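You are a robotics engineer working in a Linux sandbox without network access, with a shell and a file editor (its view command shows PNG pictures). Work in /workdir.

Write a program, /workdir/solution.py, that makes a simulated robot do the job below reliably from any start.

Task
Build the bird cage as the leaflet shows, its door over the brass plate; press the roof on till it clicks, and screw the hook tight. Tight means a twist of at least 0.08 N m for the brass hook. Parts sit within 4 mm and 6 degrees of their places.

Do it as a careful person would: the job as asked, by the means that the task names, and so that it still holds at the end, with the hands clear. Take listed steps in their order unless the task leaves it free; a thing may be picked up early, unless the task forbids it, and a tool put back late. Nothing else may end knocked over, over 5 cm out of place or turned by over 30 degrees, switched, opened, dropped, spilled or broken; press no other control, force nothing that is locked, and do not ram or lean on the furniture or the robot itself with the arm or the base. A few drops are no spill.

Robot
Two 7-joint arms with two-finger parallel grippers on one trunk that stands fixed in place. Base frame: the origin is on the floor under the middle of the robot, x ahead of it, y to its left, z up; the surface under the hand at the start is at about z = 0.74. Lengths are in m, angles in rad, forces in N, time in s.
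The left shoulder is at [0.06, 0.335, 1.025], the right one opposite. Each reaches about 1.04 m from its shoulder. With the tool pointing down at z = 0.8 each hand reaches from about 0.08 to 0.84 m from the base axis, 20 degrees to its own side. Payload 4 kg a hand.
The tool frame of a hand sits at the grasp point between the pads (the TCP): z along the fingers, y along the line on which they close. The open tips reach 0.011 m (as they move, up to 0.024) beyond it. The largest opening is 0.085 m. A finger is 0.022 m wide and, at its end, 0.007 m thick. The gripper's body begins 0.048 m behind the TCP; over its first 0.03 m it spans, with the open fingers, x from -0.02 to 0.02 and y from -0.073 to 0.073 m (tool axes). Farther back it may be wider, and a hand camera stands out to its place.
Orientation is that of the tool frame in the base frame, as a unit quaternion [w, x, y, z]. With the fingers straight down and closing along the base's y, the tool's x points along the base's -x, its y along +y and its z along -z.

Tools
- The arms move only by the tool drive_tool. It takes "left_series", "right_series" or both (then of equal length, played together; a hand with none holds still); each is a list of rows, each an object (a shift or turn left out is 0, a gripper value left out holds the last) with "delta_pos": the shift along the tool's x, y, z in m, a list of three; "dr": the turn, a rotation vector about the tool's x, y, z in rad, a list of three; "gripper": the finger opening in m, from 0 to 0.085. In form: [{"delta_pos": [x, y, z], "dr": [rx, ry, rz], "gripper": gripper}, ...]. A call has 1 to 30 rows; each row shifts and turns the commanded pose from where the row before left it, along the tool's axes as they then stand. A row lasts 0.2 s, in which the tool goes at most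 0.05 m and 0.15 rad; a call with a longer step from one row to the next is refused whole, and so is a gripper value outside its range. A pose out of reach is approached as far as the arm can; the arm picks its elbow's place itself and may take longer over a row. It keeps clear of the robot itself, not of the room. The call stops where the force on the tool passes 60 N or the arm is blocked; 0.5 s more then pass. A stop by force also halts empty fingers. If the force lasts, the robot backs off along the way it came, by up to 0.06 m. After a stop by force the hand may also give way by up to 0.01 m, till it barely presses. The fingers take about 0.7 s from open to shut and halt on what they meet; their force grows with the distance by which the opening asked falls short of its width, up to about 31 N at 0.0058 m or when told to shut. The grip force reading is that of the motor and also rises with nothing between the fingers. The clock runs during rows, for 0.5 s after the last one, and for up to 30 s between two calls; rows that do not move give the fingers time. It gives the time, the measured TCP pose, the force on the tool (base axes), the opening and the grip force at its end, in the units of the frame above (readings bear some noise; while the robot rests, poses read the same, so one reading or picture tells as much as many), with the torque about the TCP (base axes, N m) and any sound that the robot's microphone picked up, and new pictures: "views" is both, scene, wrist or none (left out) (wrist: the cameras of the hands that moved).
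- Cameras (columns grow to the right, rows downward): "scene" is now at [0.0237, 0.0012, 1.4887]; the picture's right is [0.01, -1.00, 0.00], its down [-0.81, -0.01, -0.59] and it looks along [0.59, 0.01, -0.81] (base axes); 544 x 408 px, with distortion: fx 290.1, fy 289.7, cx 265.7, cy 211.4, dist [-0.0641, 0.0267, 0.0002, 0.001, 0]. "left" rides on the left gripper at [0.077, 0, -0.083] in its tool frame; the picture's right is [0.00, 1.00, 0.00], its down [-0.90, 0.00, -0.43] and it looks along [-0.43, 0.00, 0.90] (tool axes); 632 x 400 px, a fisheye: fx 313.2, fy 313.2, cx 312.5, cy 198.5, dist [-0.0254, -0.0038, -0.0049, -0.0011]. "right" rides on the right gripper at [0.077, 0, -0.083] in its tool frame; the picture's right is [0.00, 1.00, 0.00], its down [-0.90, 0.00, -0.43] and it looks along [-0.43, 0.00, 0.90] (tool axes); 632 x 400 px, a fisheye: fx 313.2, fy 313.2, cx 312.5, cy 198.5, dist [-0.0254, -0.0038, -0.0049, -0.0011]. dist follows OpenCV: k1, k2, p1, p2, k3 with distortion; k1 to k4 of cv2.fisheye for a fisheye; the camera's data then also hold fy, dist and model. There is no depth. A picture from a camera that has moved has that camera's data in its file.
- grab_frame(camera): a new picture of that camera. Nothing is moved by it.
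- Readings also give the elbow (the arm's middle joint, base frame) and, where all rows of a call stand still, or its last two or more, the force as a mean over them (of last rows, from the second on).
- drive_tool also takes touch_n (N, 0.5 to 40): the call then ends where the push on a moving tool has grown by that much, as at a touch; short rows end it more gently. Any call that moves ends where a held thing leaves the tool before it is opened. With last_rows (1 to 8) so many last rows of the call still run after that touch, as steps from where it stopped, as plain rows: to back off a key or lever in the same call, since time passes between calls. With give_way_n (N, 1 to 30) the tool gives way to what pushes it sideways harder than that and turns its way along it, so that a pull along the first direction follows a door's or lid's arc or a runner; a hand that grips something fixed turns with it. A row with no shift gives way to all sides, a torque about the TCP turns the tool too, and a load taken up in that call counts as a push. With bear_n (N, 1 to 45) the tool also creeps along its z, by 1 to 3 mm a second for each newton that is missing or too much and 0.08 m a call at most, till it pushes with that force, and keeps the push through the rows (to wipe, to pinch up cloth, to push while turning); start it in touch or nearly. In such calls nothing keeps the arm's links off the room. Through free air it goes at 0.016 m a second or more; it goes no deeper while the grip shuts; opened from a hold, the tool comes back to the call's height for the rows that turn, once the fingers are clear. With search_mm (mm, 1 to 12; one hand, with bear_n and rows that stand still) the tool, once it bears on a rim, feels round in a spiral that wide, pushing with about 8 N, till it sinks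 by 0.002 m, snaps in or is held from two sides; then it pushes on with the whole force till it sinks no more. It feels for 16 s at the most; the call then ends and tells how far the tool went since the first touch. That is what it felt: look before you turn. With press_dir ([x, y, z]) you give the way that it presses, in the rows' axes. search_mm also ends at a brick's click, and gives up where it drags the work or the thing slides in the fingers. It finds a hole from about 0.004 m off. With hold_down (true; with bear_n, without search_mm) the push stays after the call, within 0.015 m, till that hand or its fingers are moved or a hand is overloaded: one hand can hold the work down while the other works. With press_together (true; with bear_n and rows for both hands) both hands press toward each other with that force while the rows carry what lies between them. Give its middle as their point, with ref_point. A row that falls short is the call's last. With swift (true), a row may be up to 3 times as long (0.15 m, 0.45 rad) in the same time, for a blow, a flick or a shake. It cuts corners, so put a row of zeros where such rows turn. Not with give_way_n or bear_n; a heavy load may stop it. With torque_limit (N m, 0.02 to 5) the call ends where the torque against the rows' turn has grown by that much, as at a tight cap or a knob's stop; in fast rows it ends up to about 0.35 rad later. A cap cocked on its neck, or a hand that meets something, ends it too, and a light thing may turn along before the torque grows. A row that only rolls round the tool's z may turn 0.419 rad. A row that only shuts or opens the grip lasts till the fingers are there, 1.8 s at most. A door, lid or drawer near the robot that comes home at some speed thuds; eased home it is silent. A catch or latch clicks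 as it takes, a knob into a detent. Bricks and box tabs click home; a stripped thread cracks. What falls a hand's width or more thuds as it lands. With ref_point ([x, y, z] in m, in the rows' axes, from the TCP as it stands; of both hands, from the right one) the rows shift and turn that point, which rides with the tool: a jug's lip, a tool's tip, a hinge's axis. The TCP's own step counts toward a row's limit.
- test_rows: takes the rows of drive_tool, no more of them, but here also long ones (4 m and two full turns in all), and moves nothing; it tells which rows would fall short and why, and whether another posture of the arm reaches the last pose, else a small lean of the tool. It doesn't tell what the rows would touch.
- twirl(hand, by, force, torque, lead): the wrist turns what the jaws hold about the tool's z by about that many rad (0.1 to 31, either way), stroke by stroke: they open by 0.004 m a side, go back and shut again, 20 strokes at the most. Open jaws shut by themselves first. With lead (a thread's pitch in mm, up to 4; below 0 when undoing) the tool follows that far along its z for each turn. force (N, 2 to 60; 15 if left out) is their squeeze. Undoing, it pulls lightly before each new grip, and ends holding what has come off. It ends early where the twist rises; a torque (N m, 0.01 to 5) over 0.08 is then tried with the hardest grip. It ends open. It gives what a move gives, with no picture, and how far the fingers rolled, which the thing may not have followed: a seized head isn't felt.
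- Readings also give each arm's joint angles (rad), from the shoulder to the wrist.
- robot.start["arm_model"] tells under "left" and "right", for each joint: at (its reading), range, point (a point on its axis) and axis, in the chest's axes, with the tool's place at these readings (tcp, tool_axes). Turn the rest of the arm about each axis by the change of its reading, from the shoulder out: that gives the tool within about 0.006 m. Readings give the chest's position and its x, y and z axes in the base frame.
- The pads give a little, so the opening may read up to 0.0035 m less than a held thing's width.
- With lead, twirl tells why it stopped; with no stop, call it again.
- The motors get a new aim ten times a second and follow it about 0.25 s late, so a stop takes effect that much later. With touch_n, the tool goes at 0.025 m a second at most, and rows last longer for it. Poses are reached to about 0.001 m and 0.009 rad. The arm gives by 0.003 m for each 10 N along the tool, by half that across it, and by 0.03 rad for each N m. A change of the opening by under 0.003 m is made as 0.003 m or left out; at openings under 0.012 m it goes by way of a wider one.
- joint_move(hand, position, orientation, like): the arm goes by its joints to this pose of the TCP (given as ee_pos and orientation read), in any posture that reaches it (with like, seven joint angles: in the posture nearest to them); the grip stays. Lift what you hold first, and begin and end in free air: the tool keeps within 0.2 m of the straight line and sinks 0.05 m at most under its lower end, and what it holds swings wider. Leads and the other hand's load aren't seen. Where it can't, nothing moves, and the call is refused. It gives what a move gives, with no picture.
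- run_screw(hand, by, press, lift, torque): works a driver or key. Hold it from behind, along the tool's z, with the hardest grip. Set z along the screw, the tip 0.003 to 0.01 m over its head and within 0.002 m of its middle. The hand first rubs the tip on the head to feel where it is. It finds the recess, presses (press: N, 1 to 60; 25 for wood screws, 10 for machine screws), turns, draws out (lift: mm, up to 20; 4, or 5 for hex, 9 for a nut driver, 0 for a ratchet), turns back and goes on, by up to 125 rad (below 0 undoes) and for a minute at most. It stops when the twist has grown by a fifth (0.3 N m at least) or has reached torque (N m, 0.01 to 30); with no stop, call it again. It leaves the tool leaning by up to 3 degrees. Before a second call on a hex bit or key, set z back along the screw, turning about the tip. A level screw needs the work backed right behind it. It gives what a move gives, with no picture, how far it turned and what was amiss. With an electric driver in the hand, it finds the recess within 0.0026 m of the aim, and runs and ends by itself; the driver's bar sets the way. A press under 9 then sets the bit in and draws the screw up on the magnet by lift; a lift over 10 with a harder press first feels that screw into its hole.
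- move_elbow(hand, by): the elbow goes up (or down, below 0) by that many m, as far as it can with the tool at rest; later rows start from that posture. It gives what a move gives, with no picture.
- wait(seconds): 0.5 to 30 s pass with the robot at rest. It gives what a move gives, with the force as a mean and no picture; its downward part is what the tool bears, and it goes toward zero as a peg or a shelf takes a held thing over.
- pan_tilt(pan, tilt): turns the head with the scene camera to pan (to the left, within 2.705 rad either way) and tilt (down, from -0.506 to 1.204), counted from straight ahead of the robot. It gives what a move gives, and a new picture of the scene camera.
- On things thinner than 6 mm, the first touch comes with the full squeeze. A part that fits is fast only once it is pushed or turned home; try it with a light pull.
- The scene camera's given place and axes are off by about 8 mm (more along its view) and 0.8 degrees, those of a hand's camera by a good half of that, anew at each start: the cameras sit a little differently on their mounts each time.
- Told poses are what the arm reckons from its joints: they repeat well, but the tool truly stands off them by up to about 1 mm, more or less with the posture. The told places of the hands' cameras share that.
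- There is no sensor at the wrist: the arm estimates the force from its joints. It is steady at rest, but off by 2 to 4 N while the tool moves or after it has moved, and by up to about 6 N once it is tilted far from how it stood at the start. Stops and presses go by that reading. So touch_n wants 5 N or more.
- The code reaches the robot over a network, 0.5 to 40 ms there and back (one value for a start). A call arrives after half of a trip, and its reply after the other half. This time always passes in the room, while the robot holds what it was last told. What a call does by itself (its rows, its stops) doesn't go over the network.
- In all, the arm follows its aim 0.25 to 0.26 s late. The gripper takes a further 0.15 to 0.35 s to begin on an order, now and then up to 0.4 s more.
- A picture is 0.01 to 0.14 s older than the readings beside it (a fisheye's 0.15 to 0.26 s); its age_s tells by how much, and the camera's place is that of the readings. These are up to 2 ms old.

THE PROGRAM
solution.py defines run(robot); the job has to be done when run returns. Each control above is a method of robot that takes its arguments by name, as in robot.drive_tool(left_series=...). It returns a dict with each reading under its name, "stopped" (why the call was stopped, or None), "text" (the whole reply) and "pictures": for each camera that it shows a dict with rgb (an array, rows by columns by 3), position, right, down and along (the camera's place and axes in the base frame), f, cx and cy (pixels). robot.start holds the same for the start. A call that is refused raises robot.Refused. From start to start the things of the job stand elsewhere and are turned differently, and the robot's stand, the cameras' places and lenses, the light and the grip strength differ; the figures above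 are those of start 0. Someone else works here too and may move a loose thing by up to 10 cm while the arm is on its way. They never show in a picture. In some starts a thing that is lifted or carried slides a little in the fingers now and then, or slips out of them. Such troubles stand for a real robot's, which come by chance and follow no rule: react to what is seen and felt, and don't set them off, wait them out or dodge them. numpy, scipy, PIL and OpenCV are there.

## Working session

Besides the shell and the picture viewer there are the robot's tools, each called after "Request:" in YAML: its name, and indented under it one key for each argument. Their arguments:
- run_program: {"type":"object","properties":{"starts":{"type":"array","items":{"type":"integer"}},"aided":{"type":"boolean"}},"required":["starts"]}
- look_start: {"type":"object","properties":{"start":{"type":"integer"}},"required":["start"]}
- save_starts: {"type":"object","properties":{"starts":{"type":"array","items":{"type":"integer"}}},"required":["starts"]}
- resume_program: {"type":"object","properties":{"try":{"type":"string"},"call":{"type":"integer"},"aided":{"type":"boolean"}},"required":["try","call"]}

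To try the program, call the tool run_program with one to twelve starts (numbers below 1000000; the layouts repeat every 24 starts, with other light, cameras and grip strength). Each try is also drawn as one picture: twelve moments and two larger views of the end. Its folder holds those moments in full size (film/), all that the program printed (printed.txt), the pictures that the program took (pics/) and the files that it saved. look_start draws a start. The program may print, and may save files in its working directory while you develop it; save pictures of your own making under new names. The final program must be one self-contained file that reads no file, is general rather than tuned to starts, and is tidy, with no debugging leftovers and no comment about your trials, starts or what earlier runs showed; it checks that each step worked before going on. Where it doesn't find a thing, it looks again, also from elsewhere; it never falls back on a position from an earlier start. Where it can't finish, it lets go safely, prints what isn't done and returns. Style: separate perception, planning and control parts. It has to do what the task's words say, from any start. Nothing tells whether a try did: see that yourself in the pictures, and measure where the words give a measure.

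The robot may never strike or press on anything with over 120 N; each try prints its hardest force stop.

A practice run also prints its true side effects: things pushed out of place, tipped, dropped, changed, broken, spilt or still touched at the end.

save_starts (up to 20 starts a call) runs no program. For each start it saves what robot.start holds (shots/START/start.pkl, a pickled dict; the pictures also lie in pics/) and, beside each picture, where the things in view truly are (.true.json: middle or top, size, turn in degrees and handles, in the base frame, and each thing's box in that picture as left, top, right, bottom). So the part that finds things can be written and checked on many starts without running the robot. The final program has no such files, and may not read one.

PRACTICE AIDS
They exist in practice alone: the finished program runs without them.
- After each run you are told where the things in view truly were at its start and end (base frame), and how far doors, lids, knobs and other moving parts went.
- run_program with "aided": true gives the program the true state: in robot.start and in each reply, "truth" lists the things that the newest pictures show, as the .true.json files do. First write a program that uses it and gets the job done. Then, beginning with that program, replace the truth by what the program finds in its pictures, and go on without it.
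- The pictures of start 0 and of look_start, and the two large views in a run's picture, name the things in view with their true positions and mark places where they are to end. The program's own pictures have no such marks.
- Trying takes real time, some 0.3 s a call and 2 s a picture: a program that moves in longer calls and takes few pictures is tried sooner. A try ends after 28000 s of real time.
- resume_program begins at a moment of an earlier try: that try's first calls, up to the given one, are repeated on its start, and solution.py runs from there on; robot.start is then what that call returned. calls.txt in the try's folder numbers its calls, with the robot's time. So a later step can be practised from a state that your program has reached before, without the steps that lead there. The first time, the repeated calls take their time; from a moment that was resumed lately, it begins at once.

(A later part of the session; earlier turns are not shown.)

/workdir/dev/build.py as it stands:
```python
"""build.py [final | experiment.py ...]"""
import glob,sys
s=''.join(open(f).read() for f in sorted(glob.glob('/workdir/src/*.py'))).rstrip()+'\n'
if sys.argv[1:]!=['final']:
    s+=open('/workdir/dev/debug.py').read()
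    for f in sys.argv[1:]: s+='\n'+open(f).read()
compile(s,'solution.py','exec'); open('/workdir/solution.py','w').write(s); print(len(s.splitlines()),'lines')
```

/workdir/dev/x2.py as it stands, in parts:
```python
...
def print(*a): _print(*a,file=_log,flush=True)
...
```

```bash
cd /workdir && cat src/20_vision.py src/25_search.py
```

```text
# ======================================================================================
# Perception: pictures, and the fitting of shapes to their edges
# ======================================================================================

# The hand camera as told, in the tool frame.
MOUNT = shift(0.0772, 0, -0.0832) @ turn("y", -25.45) @ turn("z", 90)


def spread(*mm_and_degrees):
    """How far a pose may be off, along and about its own x, y and z; 0 holds it fixed."""
    return np.array(mm_and_degrees, float) * [MM, MM, MM, DEG, DEG, DEG]


ARM_ERROR = spread(0.7, 0.7, 0.7, 0.12, 0.12, 0.12)
MOUNT_ERROR = spread(3.5, 3.5, 6.5, 0.4, 0.4, 0.4)
NOWHERE = shift(z=-20)      # the pose of what has not been found: out of every sight and way


class Thing:
    """A shape at a pose."""

    def __init__(self, name, shape, pose=NOWHERE):
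        self.name, self.shape, self.pose = name, shape, pose


class Group(Thing):
    """Things that are fitted as one body, about a pose of its own."""

    def __init__(self, members, pose):
        self.members = {member: inverse(pose) @ member.pose for member in members}
        solids = [solid._replace(pose=place @ solid.pose)
                  for member, place in self.members.items() for solid in member.shape.solids]
        super().__init__(members[0].name, Shape(solids, members[0].shape.spacing), pose)

    def commit(self):
        for member, place in self.members.items():
            member.pose = self.pose @ place


class Camera:
    """What is learnt about one camera: its mounting error and its colour cast."""

    def __init__(self, name):
        self.name = name
        self.pose = np.eye(4)
        self.grey = None


class Picture:
    """One picture. Its pose is the error of the arm that carried the camera."""

    def __init__(self, data, camera, opening):
        self.data, self.camera = data, camera
        self.rgb = data["rgb"].astype(np.float32)
        u, _, vt = np.linalg.svd(np.array([data["right"], data["down"], data["along"]]).T)
        self.told = shift(*data["position"])
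        self.told[:3, :3] = u @ vt
        self.pose = np.eye(4)
        self.pads = hand_shape(round(opening, 4))

    @property
    def carrier(self):
        return self.told @ self.pose

    @property
    def tool(self):
        return self.carrier @ inverse(MOUNT)

    @property
    def view(self):
        return self.carrier @ self.camera.pose

    def _bent(self, angle):
        """The fisheye lens: how far from the picture's middle an angle of sight falls, in focal lengths."""
        k, square = self.data["dist"], np.minimum(angle, 1.2) ** 2
        return angle * (1 + square * (k[0] + square * (k[1] + square * (k[2] + square * k[3]))))

    def project(self, points):
        """Pixel positions of points, and which of them lie in the picture."""
        x, y, z = np.moveaxis(apply(inverse(self.view), points), -1, 0)
        data, radius = self.data, np.hypot(x, y) + 1e-12
        angle = np.arctan2(radius, z)
        scale = self._bent(angle) / radius
        pixels = np.stack([data["f"] * x * scale + data["cx"], data["fy"] * y * scale + data["cy"]], -1)
        height, width = self.rgb.shape[:2]
        inside = (angle < 1.02) & (pixels > 3).all(-1) & (pixels < (width - 4, height - 4)).all(-1)
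        return pixels, inside

    def rays(self, step):
        """The direction of sight of every step-th pixel, as rows by columns."""
        data = self.data
        v, u = np.mgrid[:self.rgb.shape[0]:step, :self.rgb.shape[1]:step]
        flat = np.dstack([(u - data["cx"]) / data["f"], (v - data["cy"]) / data["fy"]])
        angles = np.linspace(0, 1.2, 100)
        angle = np.interp(np.linalg.norm(flat, axis=2, keepdims=True), self._bent(angles), angles)
        return np.dstack([unit(flat) * np.sin(angle), np.cos(angle)]) @ self.view[:3, :3].T

    def sample(self, pixels):
        pixels = np.clip(pixels, -10, 2000).astype(np.float32)
        return cv2.remap(self.rgb, pixels, None, cv2.INTER_CUBIC, borderMode=cv2.BORDER_REPLICATE)

    def tones(self, colours):
        """Colours in the terms of MATERIALS. A camera's first picture, a view of the whole table, sets its grey."""
        if self.camera.grey is None:
            self.camera.grey = self._table_grey()
        return raw_tones(colours) - self.camera.grey

    def _table_grey(self):
        x, y = np.meshgrid(np.arange(0.44, 1.0, 0.006), np.arange(-0.58, 0.54, 0.006))
        pixels, inside = self.project(np.dstack([x, y, np.full_like(x, TABLE_Z)]))
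        tones = raw_tones(self.sample(pixels))[inside]
        grey = np.array([4.4, -0.15, 0.08], np.float32)
        for width in (0.3, 0.2, 0.12, 0.1):
            alike = abs(tones[:, 1:] - grey[1:]).max(1) < width
            if alike.sum() > 300:
                grey = np.median(tones[alike], 0)
        return grey


def raw_tones(colours):
    r, g, b = np.moveaxis(np.log(np.maximum(colours, 0) + 6), -1, 0)
    return np.stack([0.3 * r + 0.55 * g + 0.15 * b, r - b, g - r], -1)


def likeness(tones, colours):
    """0 to 1: how well tones agree with rows of COLOURS. In shadow, colours say less."""
    off = (tones - colours[..., :3]) / colours[..., 3:]
    shade = np.maximum(-off[..., 0], 0)
    return np.exp(-0.5 * ((off[..., 0] + 0.6 * shade) ** 2 + (off[..., 1:] ** 2).sum(-1) / (1 + 0.7 * shade ** 2)))


def first_hits(things, eye, rays):
    """Depth, material and face normal of what each ray meets first."""
    depth = np.full(len(rays), 10.0)
    material = np.full(len(rays), MATERIAL["unknown"])
    normal = np.zeros((len(rays), 3))
    for thing in things:
        shape = thing.shape
        start, ways = apply(inverse(thing.pose), eye), rays @ thing.pose[:3, :3] + 1e-12
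        a, b = (shape.low - start) / ways, (shape.high - start) / ways
        entry = np.maximum(np.minimum(a, b).max(1), 0)
        near = np.flatnonzero((entry < np.maximum(a, b).min(1)) & (entry < depth))
        if len(near):
            distance, solid, face = shape.cast(start, ways[near])
            hit = distance < depth[near]
            depth[near[hit]] = distance[hit]
            material[near[hit]] = shape.materials[solid[hit]]
            normal[near[hit]] = face[hit] @ thing.pose[:3, :3].T
    return depth, material, normal


class Trace:
    """The edges of one thing that one picture should show, and the evidence across each."""
    STEP = 0.5
    SHAPE_ERROR = 0.6 * MM

    def __init__(self, picture, thing, scenery, reach, coarse):
        self.picture, self.thing = picture, thing
        self._select(scenery)
        if len(self.points):
            self._scan(reach, np.clip(0.22 / self.distance, 1, 4)[:, None] if coarse else 1)

    def _select(self, scenery):
        picture, pose = self.picture, self.thing.pose
        eye = picture.view[:3, 3]
        local, tangent = self.thing.shape.edges(apply(inverse(pose), eye))
        points, tangent = apply(pose, local), tangent @ pose[:3, :3].T
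        across = np.cross(unit(points - eye), tangent)
        keep = picture.project(points)[1] & (np.linalg.norm(across, axis=1) > 0.25)
        local, points, tangent, across = local[keep], points[keep], tangent[keep], unit(across[keep])
        distance = np.linalg.norm(points - eye, axis=1)
        steps = np.array([-1.8, -0.03, 0.03, 1.8])[:, None, None] / picture.data["f"]
        rays = unit(unit(points - eye) + steps * across).reshape(-1, 3)
        depth, material, normal = (a.reshape(4, len(points), *a.shape[1:]) for a in first_hits(scenery, eye, rays))

        def same_face(i, j):
            return (material[i] == material[j]) & (np.linalg.norm(abs(normal[i]) - abs(normal[j]), axis=1) < 0.3)

        keep = abs(depth[1:3].min(0) - distance) < 1.5 * MM
        keep &= same_face(0, 1) & same_face(2, 3) & ~same_face(1, 2)
        keep &= (material != MATERIAL["hand"]).all(0) & (depth.min(0) > distance - 12 * MM)
        self.points, self.sides = local[keep], material[1:3, keep]
        self.tangent, self.across, self.distance = tangent[keep], across[keep], distance[keep]
        self.grain = np.clip(self.SHAPE_ERROR * picture.data["f"] / self.distance, 1, 2)       # pixels

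    def _scan(self, reach, stride):
        """Looks across each edge, as far as reach times stride pixels."""
        picture, points = self.picture, apply(self.thing.pose, self.points)
        self.pixels = picture.project(points)[0]
        along = unit(picture.project(points + 1e-4 * self.tangent)[0] - self.pixels)
        normal = along[:, ::-1] * (1, -1)
        side = picture.project(points + 1e-4 * self.across)[0] - self.pixels
        normal *= np.sign((normal * side).sum(1))[:, None]
        self.normal = normal / stride
        offsets = np.arange(-reach - 2, reach + 2.01, self.STEP)
        lines = self.pixels[:, None] + offsets[:, None] * (normal * stride)[:, None]
        colours = np.mean([picture.sample(lines + k * along[:, None]) for k in (-2, -1, 0, 1, 2)], 0)
        self.offsets = offsets[4:-4]
        slope = np.linalg.norm(colours[:, 2:] - colours[:, :-2], axis=2)
        before, slope, after = slope[:, 2:-4], slope[:, 3:-3], slope[:, 4:-2]
        peak = (slope >= before) & (slope > after)
        self.places = self.offsets + self.STEP * peak * (after - before) / (2 * (2 * slope - before - after) + 1e-6)
        tones = picture.tones(colours)
        plausible = [0.12 + likeness(tones[:, part], COLOURS[materials][:, None]) ** 0.5
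                     for part, materials in zip((slice(1, -7), slice(7, -1)), self.sides)]
        contrast = (slope / (0.14 * colours[:, 4:-4].mean(2) + 6)) ** 2
        self.evidence = peak * contrast / (1 + contrast) * plausible[0] * plausible[1]

    def linearise(self):
        """Where each edge lies across its scan line now, and how that changes as it moves."""
        points = apply(self.thing.pose, self.points)
        moved = points + 1e-5 * np.vstack([np.zeros(3), np.eye(3)])[:, None]
        offsets = ((self.picture.project(moved)[0] - self.pixels) * self.normal).sum(2)
        return points, offsets[0], (offsets[1:] - offsets[0]).T / 1e-5


class Fit:
    """Adjusts the poses of things, cameras and pictures till the shapes' edges meet those seen.

    free maps each of them to its spread; targets are the things whose edges are used.
    """
    NOISE = 1.0     # pixels; more than one edge point's error, as neighbours err alike

    def __init__(self, pictures, targets, scenery, free, fingers=False):
        self.pictures, self.targets, self.free, self.fingers = pictures, targets, free, fingers
        self.scenery = [thing for thing in scenery if thing not in targets] + targets
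        self.prior = {item: item.pose for item in free}
        self.scale = np.concatenate(list(free.values()))
        self.state = np.zeros(len(self.scale))
        self.traces, self.found = [], []
        self.information = np.eye(len(self.scale))

    def _set(self, state):
        self.state = state
        for item, six in zip(self.free, (state * self.scale).reshape(-1, 6)):
            item.pose = self.prior[item] @ twist(six)

    def _trace(self, targets, reach, coarse=False):
        self.traces = []
        for picture in self.pictures:
            hand = [Thing("pads", picture.pads, picture.tool)]
            for thing in targets + (hand if self.fingers else []):
                trace = Trace(picture, thing, self.scenery + hand, reach, coarse and thing in targets)
                if len(trace.points):
                    self.traces.append(trace)

    def _linearise(self):
        offsets, rows = [], []
        for trace in self.traces:
            picture, riding = trace.picture, trace.thing not in self.targets
            if riding:
                trace.thing.pose = picture.tool
            points, offset, gradient = trace.linearise()
            movers = {trace.thing: (trace.thing.pose, 1), picture.camera: (picture.view, -1)}
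            if not riding:
                movers[picture] = (picture.carrier, -1)
            block = np.zeros((len(points), len(self.free), 6))
            for index, item in enumerate(self.free):
                if item in movers:
                    pose, sign = movers[item]
                    axes = (pose @ inverse(item.pose) @ self.prior[item])[:3, :3]
                    block[:, index] = sign * np.c_[gradient @ axes, np.cross(points - pose[:3, 3], gradient) @ axes]
            offsets.append(offset)
            rows.append(block.reshape(len(points), -1) * self.scale)
        return np.concatenate(offsets), np.vstack(rows)

    def search(self, reach=14):
        """Draws many poses from the spreads and narrows down on those with most evidence for the first target."""
        self._trace(self.targets[:1], reach, coarse=True)
        if not self.traces:
            return self
        offsets, rows = self._linearise()
        evidence = np.vstack([trace.evidence for trace in self.traces])
        some = slice(None, None, len(rows) // 400 + 1)
        offsets, rows, evidence = offsets[some], rows[some], evidence[some]
        chance = np.random.default_rng(0)
        draws = self.state + 1.2 * chance.standard_normal((3000, len(self.state))) * (self.scale > 0)
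        draws[0] = self.state
        for blur in (reach / 5, reach / 7, reach / 10, 1.0, 0.7):
            smooth = gaussian_filter1d(evidence, blur / Trace.STEP, axis=1, mode="constant")
            smooth = np.log(0.15 + smooth * 2.5 * blur / Trace.STEP)
            smooth = np.pad(smooth - smooth.mean(1, keepdims=True), ((0, 0), (1, 1)))
            bins = np.rint((offsets + (draws - self.state) @ rows.T + reach) / Trace.STEP).astype(int) + 1
            score = smooth[np.arange(len(rows)), np.clip(bins, 0, smooth.shape[1] - 1)].sum(1)
            best = draws[np.argsort(2 * (draws ** 2).sum(1) - score)[:40]]
            steps = best[chance.integers(40, size=1500)] - best[chance.integers(40, size=1500)]
            draws = np.vstack([best, best[chance.integers(40, size=1500)] + steps * chance.random((1500, 1))])
        self._set(best[0])
        return self

    def refine(self, widths=(2.0, 1.5, 1.0)):
        """Least squares on the nearest good edges, taken from ever narrower bands."""
        for band in (widths, (0.8, 0.7, 0.6)):
            self._trace(self.targets, math.ceil(4 * band[0]))
            if not self.traces:
                break
            evidence = np.vstack([trace.evidence for trace in self.traces])
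            places = np.vstack([trace.places for trace in self.traces])
            grain = np.concatenate([trace.grain for trace in self.traces])
            for width in np.repeat(band, 2):
                offsets, rows = self._linearise()
                misses = places - offsets[:, None]
                weights = evidence * np.exp(-0.5 * (misses / (width * grain[:, None])) ** 2)
                best = np.arange(len(rows)), weights.argmax(1)
                miss, weight = misses[best], weights[best] / self.NOISE ** 2
                self.information = rows.T @ (rows * weight[:, None]) + np.eye(len(self.state))
                self._set(self.state + np.linalg.solve(self.information, rows.T @ (weight * miss) - self.state))
            hits = (abs(miss) < grain) & (evidence[best] > 0.2)
            self.found = np.split(hits, np.cumsum([len(trace.points) for trace in self.traces])[:-1])
        return self

    def _hits(self, thing, picture=None):
        hits = [found[trace.sides[0] != trace.sides[1]] for trace, found in zip(self.traces, self.found)
                if trace.thing is thing and picture in (None, trace.picture)]
        return np.concatenate(hits + [np.zeros(5, bool)])

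    def support(self, thing, picture=None):
        """The share of a thing's edges against other materials that was found where it should be."""
        return self._hits(thing, picture).mean()

    def surplus(self, thing):
        """How many more of those edge points were found in a picture than chance would give."""
        return (self._hits(thing) - 0.45).sum() / len(self.pictures)

    def best_support(self, thing):
        return max(self.support(thing, picture) for picture in self.pictures)


# ======================================================================================
# Perception: searching the whole table by colour
# ======================================================================================

class Chart:
    """Views from above, at any height, of how well the pictures' colours suit each material."""
    CELL = 0.003
    LEVEL = 0.008
    X, Y = np.meshgrid(np.arange(0.25, 1.06, CELL), np.arange(-0.76, 0.74, CELL), indexing="ij")
    RIM = 55        # cells around the part of the table that is searched
    UNSEEN = -0.15  # the log odds of a place that no picture shows

    def __init__(self, pictures, known):
        self.odds = {picture: np.where(self._clear(picture, known), self._odds(picture), np.float32(self.UNSEEN))
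                     for picture in pictures}
        self.layers = {}

    @staticmethod
    def _odds(picture):
        """Log odds at each pixel: of each material against the bare table, and of the table against the rest."""
        tones = picture.tones(cv2.GaussianBlur(picture.rgb, (0, 0), 0.6))
        likely = np.array([likeness(tones, colour) for colour in COLOURS]) + 0.1
        table = likely[MATERIAL["table"]]
        odds = likely / np.maximum(table, 0.35)
        odds[[MATERIAL["table"], MATERIAL["hollow"]]] = table / np.maximum(table, likely[MATERIAL["china"]].clip(0.35))
        return np.log(odds).astype(np.float32)

    @staticmethod
    def _clear(picture, known):
        """1 where a pixel shows the table or what stands on it, 0 where it shows the hand or a known thing."""
        a, b = (angles.ravel() for angles in np.meshgrid(np.arange(-1.1, 1.1, 0.02), np.arange(-0.7, 0.7, 0.02)))
        rays = np.c_[np.sin(a) * np.cos(b), np.sin(b), np.cos(a) * np.cos(b)] @ picture.view[:3, :3].T
        eye = picture.view[:3, 3]
        blocks = [Thing("hand", picture.pads, picture.tool)] + [thing for thing in known if thing.shape is not TABLE]
        clear = np.ones(picture.rgb.shape[:2], np.float32)
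        for pixel in picture.project(eye + rays[first_hits(blocks, eye, rays)[0] < 2])[0]:
            cv2.circle(clear, np.rint(pixel).astype(int).tolist(), 8, 0, -1)
        return clear

    def layer(self, material, level):
        if (material, level) not in self.layers:
            points = np.dstack([self.X, self.Y, np.full_like(self.X, TABLE_Z + level * self.LEVEL)])
            total, weights = 0.3 * self.UNSEEN, 0.3
            for picture, odds in self.odds.items():
                if (picture, level) not in self.layers:
                    pixels, inside = picture.project(points)
                    weight = inside * unit(picture.view[:3, 3] - points)[..., 2] ** 4
                    self.layers[picture, level] = np.clip(pixels, -10, 2000).astype(np.float32), weight.astype(np.float32)
                pixels, weight = self.layers[picture, level]
                total = total + weight * cv2.remap(odds[material], pixels, None, cv2.INTER_LINEAR)
                weights = weights + weight
            layer = total / weights
            self.layers[material, level] = (layer + cv2.dilate(layer, np.ones((3, 3)))) / 2
        return self.layers[material, level]

    def _template(self, shape):
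        """Points on a shape's top and on the table around it, about as many of each kind."""
        x, y = np.meshgrid(*(np.arange(shape.low[i] - 0.013, shape.high[i] + 0.014, 2 * MM) for i in (0, 1)))
        eye = np.array([0, 0, 9.0])
        rays = unit(np.c_[x.ravel(), y.ravel(), np.zeros(x.size)] - eye)
        depth, material, _ = first_hits([Thing("sought", shape, np.eye(4))], eye, rays)
        bare = material == MATERIAL["unknown"]
        points = eye + rays * np.where(bare, 9 / -rays[:, 2], depth)[:, None]
        material[bare] = MATERIAL["table"]
        hollow = material == MATERIAL["hollow"]
        points[hollow, 2] = np.median(points[~bare & ~hollow, 2])
        near, far = (cv2.dilate((~bare).reshape(x.shape).astype(np.uint8), np.ones((k, k))).ravel() for k in (5, 15))
        kinds = np.c_[material, np.rint(points[:, 2] / self.LEVEL).astype(int)]
        usable = ~bare | (far > near)
        chance, chosen = np.random.default_rng(0), []
        for kind in np.unique(kinds[usable], axis=0):
            members = np.flatnonzero(usable & (kinds == kind).all(1))
            chosen += list(chance.choice(members, min(int(2 * math.sqrt(len(members))), 80, len(members)), replace=False))
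        return points[chosen, :2], kinds[chosen]

    def places(self, shape, yaws):
        """Yields the upright poses at which the colours suit the shape, the best first."""
        points, kinds = self._template(shape)
        rim, (rows, columns) = self.RIM, self.X.shape
        scores = np.zeros((len(yaws), rows - 2 * rim, columns - 2 * rim), np.float32)
        for score, yaw in zip(scores, yaws):
            cells = np.rint(points @ turn("z", yaw)[:2, :2].T / self.CELL).astype(int).clip(-rim, rim) + rim
            for (i, j), kind in zip(cells, kinds):
                score += self.layer(*kind)[i:i + score.shape[0], j:j + score.shape[1]]
        x, y = self.X[rim:-rim, rim:-rim], self.Y[rim:-rim, rim:-rim]
        while True:
            k, i, j = np.unravel_index(scores.argmax(), scores.shape)
            yield upright(x[i, j], y[i, j], TABLE_Z, yaws[k])
            alike = abs((np.array(yaws) - yaws[k] + 180) % 360 - 180) < 10
            scores[alike[:, None, None] & (np.hypot(x - x[i, j], y - y[i, j]) < 0.016)] = -np.inf


class Strays:
    """The space over the table, marked where the pictures show a shape's colours that no known thing accounts for."""
    CELL = 0.004
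    LOW, HIGH = np.array([0.38, -0.64, TABLE_Z - 0.008]), np.array([0.87, 0.58, TABLE_Z + 0.25])
    FLIPS = [np.eye(4)] + [turn(axis, 180) for axis in "xyz"]
    ALL_WAYS = [turn("z", 137.5 * i) @ turn("y", math.acos(z) / DEG) for i, z in enumerate(np.linspace(-0.98, 0.98, 50))]

    def __init__(self, shape, pictures, known):
        self.shape = shape
        cells = np.stack(np.meshgrid(*(np.arange(a, b, self.CELL) for a, b in zip(self.LOW, self.HIGH)), indexing="ij"), -1)
        total, views = np.zeros((2, *cells.shape[:3]), np.float32)
        for picture in pictures:
            odds, depth = self._odds(picture, known)
            for points, slab_total, slab_views in zip(cells, total, views):
                pixels, inside = picture.project(points)
                u, v = np.rint(pixels[inside]).astype(int).T
                clear = np.linalg.norm(points[inside] - picture.view[:3, 3], axis=1) < depth[v // 2, u // 2] + 2 * MM
                slab_total[inside] += clear * odds[v, u]
                slab_views[inside] += clear
        self.odds = (total - 1.5) / (views + 1.5)

    def _odds(self, picture, known):
        """At each pixel, the log odds of the shape's materials against those expected there, and the depth expected."""
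        rays = picture.rays(2)
        depth, material, _ = first_hits(known + [Thing("hand", picture.pads, picture.tool)],
                                        picture.view[:3, 3], rays.reshape(-1, 3))
        tones, material = picture.tones(cv2.GaussianBlur(picture.rgb, (0, 0), 0.6)), material.reshape(rays.shape[:2])
        own = np.max([likeness(tones, COLOURS[index]) for index in set(self.shape.materials) - {MATERIAL["hollow"]}], 0)
        expected = np.zeros_like(own)
        for index in np.unique(material):
            there = cv2.resize(cv2.dilate((material == index).astype(np.uint8), np.ones((3, 3))), own.shape[::-1])
            expected = np.maximum(expected, there * likeness(tones, COLOURS[index]))
        return np.log((own + 0.1) / (expected + 0.1)), depth.reshape(material.shape)

    def places(self):
        """Poses at which the shape covers most of what is marked, with the turns that colours cannot tell apart."""
        found, turns = (self._blobs()[:3], self.ALL_WAYS) if self.shape is CUP else (self._covers()[:8], self.FLIPS)
        return [pose @ tumble @ shift(*-self.shape.middle) for pose in found for tumble in turns]

    def _blobs(self):
        volume = gaussian_filter(np.maximum(self.odds, -1), 2)
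        peaks = np.argwhere(volume == maximum_filter(volume, 15))
        return [shift(*self.LOW + peak * self.CELL) for peak in peaks[np.argsort(-volume[tuple(peaks.T)])]]

    def _covers(self):
        chance, points = np.random.default_rng(0), self.shape.filling(160) - self.shape.middle
        radius = np.linalg.norm(points, axis=1).max()

        def scores(volume, turns, spots):
            cells = np.rint((points @ turns.as_matrix().transpose(0, 2, 1) + spots[:, None] - self.LOW) / self.CELL)
            return volume.take(np.ravel_multi_index(cells.astype(int).transpose(2, 0, 1), volume.shape, "clip")).mean(1)

        # Many poses start with one of their points on a marked cell. They climb by chance steps; the worse ones drop out.
        marked = np.maximum(self.odds, 0).ravel().astype(float) ** 2 + 1e-9
        seeds = np.transpose(np.unravel_index(chance.choice(marked.size, 20000, p=marked / marked.sum()), self.odds.shape))
        turns = Rotation.random(len(seeds), random_state=0)
        spots = self.LOW + seeds * self.CELL - turns.apply(points[chance.integers(len(points), size=len(seeds))])
        for keep, stride in ((5000, 0.16), (1500, 0.1), (600, 0.05), (400, 0.025)):
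            step = stride * (radius + 0.02)
            volume = gaussian_filter(np.maximum(self.odds, -1), 0.4 * step / self.CELL)
            best = np.argsort(-scores(volume, turns, spots))[:keep]
            turns, spots = turns[best], spots[best]
            score = scores(volume, turns, spots)
            for _ in range(30):
                shifts, spins = chance.normal(0, step, (2, keep, 3)) * chance.random((2, keep, 1))
                new_turns = Rotation.from_rotvec(spins / radius) * turns
                new_score = scores(volume, new_turns, spots + shifts)
                better = (new_score > score)[:, None]
                turns = Rotation.from_quat(np.where(better, new_turns.as_quat(), turns.as_quat()))
                spots, score = spots + better * shifts, np.maximum(score, new_score)
        poses = []
        for index in np.argsort(-score):
            pose = twist(np.r_[spots[index], turns[index].as_rotvec()])
            if all(np.linalg.norm((pose - other)[:3, 3]) > 0.012 or pose[:3, 2] @ other[:3, 2] < 0.9 for other in poses):
                poses.append(pose)
        return poses
```

```bash
cd /workdir && cp -r src dev/src_run38 && python3 dev/build.py final && awk 'length>120{print FILENAME":"FNR": "length}' src/*.py && cat > dev/lint.py <<'E'
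import ast,re,sys,collections
s=open('/workdir/solution.py').read(); t=ast.parse(s)
names=collections.Counter(re.findall(r'[A-Za-z_]\w*',s))
defs=set()
for n in ast.walk(t):
    if isinstance(n,(ast.FunctionDef,ast.ClassDef)): defs.add(n.name)
    if isinstance(n,ast.Name) and isinstance(n.ctx,ast.Store): defs.add(n.id)
    if isinstance(n,ast.Attribute) and isinstance(n.ctx,ast.Store): defs.add(n.attr)
    if isinstance(n,ast.alias): defs.add(n.asname or n.name)
print('once:',sorted(d for d in defs if names[d]<2))
# unused locals / args
for f in ast.walk(t):
    if isinstance(f,ast.FunctionDef):
        st={n.id for n in ast.walk(f) if isinstance(n,ast.Name) and isinstance(n.ctx,ast.Store)}|{a.arg for a in f.args.args}
        ld={n.id for n in ast.walk(f) if isinstance(n,ast.Name) and isinstance(n.ctx,ast.Load)}
        if st-ld-{'_','self'}: print(f.name,st-ld-{'_','self'})
# attributes stored never loaded
st={n.attr for n in ast.walk(t) if isinstance(n,ast.Attribute) and isinstance(n.ctx,ast.Store)}
ld={n.attr for n in ast.walk(t) if isinstance(n,ast.Attribute) and isinstance(n.ctx,ast.Load)}
print('attrs',st-ld)
# undefined globals
import builtins,symtable
top=symtable.symtable(s,'s','exec'); G={x.get_name() for x in top.get_symbols() if x.is_assigned() or x.is_imported() or x.is_namespace()}
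def walk(tb):
    for x in tb.get_symbols():
        if x.is_global() and x.is_referenced() and x.get_name() not in G and not hasattr(builtins,x.get_name()): print('undefined',x.get_name(),tb.get_name())
    for c in tb.get_children(): walk(c)
walk(top)
# locals that shadow globals
def shadow(tb):
    if tb.get_type()=='function' or str(tb.get_type()).endswith('FUNCTION'):
        for x in tb.get_symbols():
            if x.is_local() and x.get_name() in G: print('shadow',x.get_name(),tb.get_name())
    for c in tb.get_children(): shadow(c)
shadow(top)
E
python3 dev/lint.py
```

```text
2406 lines
src/10_models.py:146: 121
src/10_models.py:246: 122
src/25_search.py:48: 122
src/25_search.py:73: 122
src/25_search.py:98: 121
src/25_search.py:102: 124
src/25_search.py:145: 122
src/25_search.py:147: 123
src/25_search.py:166: 121
src/30_scene.py:138: 121
src/30_scene.py:167: 126
src/30_scene.py:183: 121
src/50_plans.py:66: 125
src/50_plans.py:83: 122
src/50_plans.py:88: 137
src/50_plans.py:90: 123
src/50_plans.py:199: 126
src/50_plans.py:241: 125
src/50_plans.py:373: 123
src/80_job.py:140: 124
once: ['GRILLE_TOP']
attrs set()
shadow x shift
shadow y shift
shadow x upright
shadow y upright
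shadow yaw upright
shadow a gap
shadow a blend
shadow x box
shadow y box
shadow at disc
shadow at tube
shadow a wire
shadow yaw copies
shadow x bounds
shadow y bounds
shadow a cast
shadow x grille
shadow x hand_shape
shadow name __init__
shadow name __init__
shadow camera __init__
shadow _ __init__
shadow x project
shadow y project
shadow x _table_grey
shadow y _table_grey
shadow depth first_hits
shadow a first_hits
shadow depth _select
shadow a genexpr
shadow index _linearise
shadow a _clear
shadow x _template
shadow y _template
shadow depth _template
shadow _ _template
shadow yaw places
shadow x places
shadow y places
shadow depth __init__
shadow a genexpr
shadow depth _odds
shadow _ _odds
shadow index _odds
shadow _ _covers
shadow index _covers
shadow _ __init__
shadow grille __init__
shadow slot __init__
shadow _ adjust
shadow yaw genexpr
shadow camera calibrate_on_pads
shadow lean shoulder_joints
shadow x shoulder_joints
shadow y shoulder_joints
shadow a path_through
shadow camera viewpoint
shadow x pinch
shadow y pinch
shadow yaw pinch
shadow lean pinch
shadow camera pinch
shadow lean dip
shadow x rail_grip
shadow lean rail_grip
shadow camera rail_grip
shadow depth all_round
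shadow camera all_round
shadow x bar_grips
shadow depth bar_grips
shadow camera bar_grips
shadow yaw ends
shadow a direct
shadow _ direct
shadow yaw genexpr
shadow _ relayed
shadow yaw relayed
shadow yaw genexpr
shadow _ _meetings
shadow yaw drag_stops
shadow lean plan_handle_grip
shadow camera plan_handle_grip
shadow _ plan_handle_grip
shadow a plan_handle_grip
shadow yaw plan_drag
shadow a between
shadow index lambda
shadow a body
shadow a room_between
shadow _ plan_views
shadow _ genexpr
shadow name reading
shadow _ look_along
shadow x lambda
shadow y lambda
shadow _ find_fallen
shadow _ align
shadow _ finish
shadow _ finish
shadow yaw genexpr
shadow _ return_rack
```

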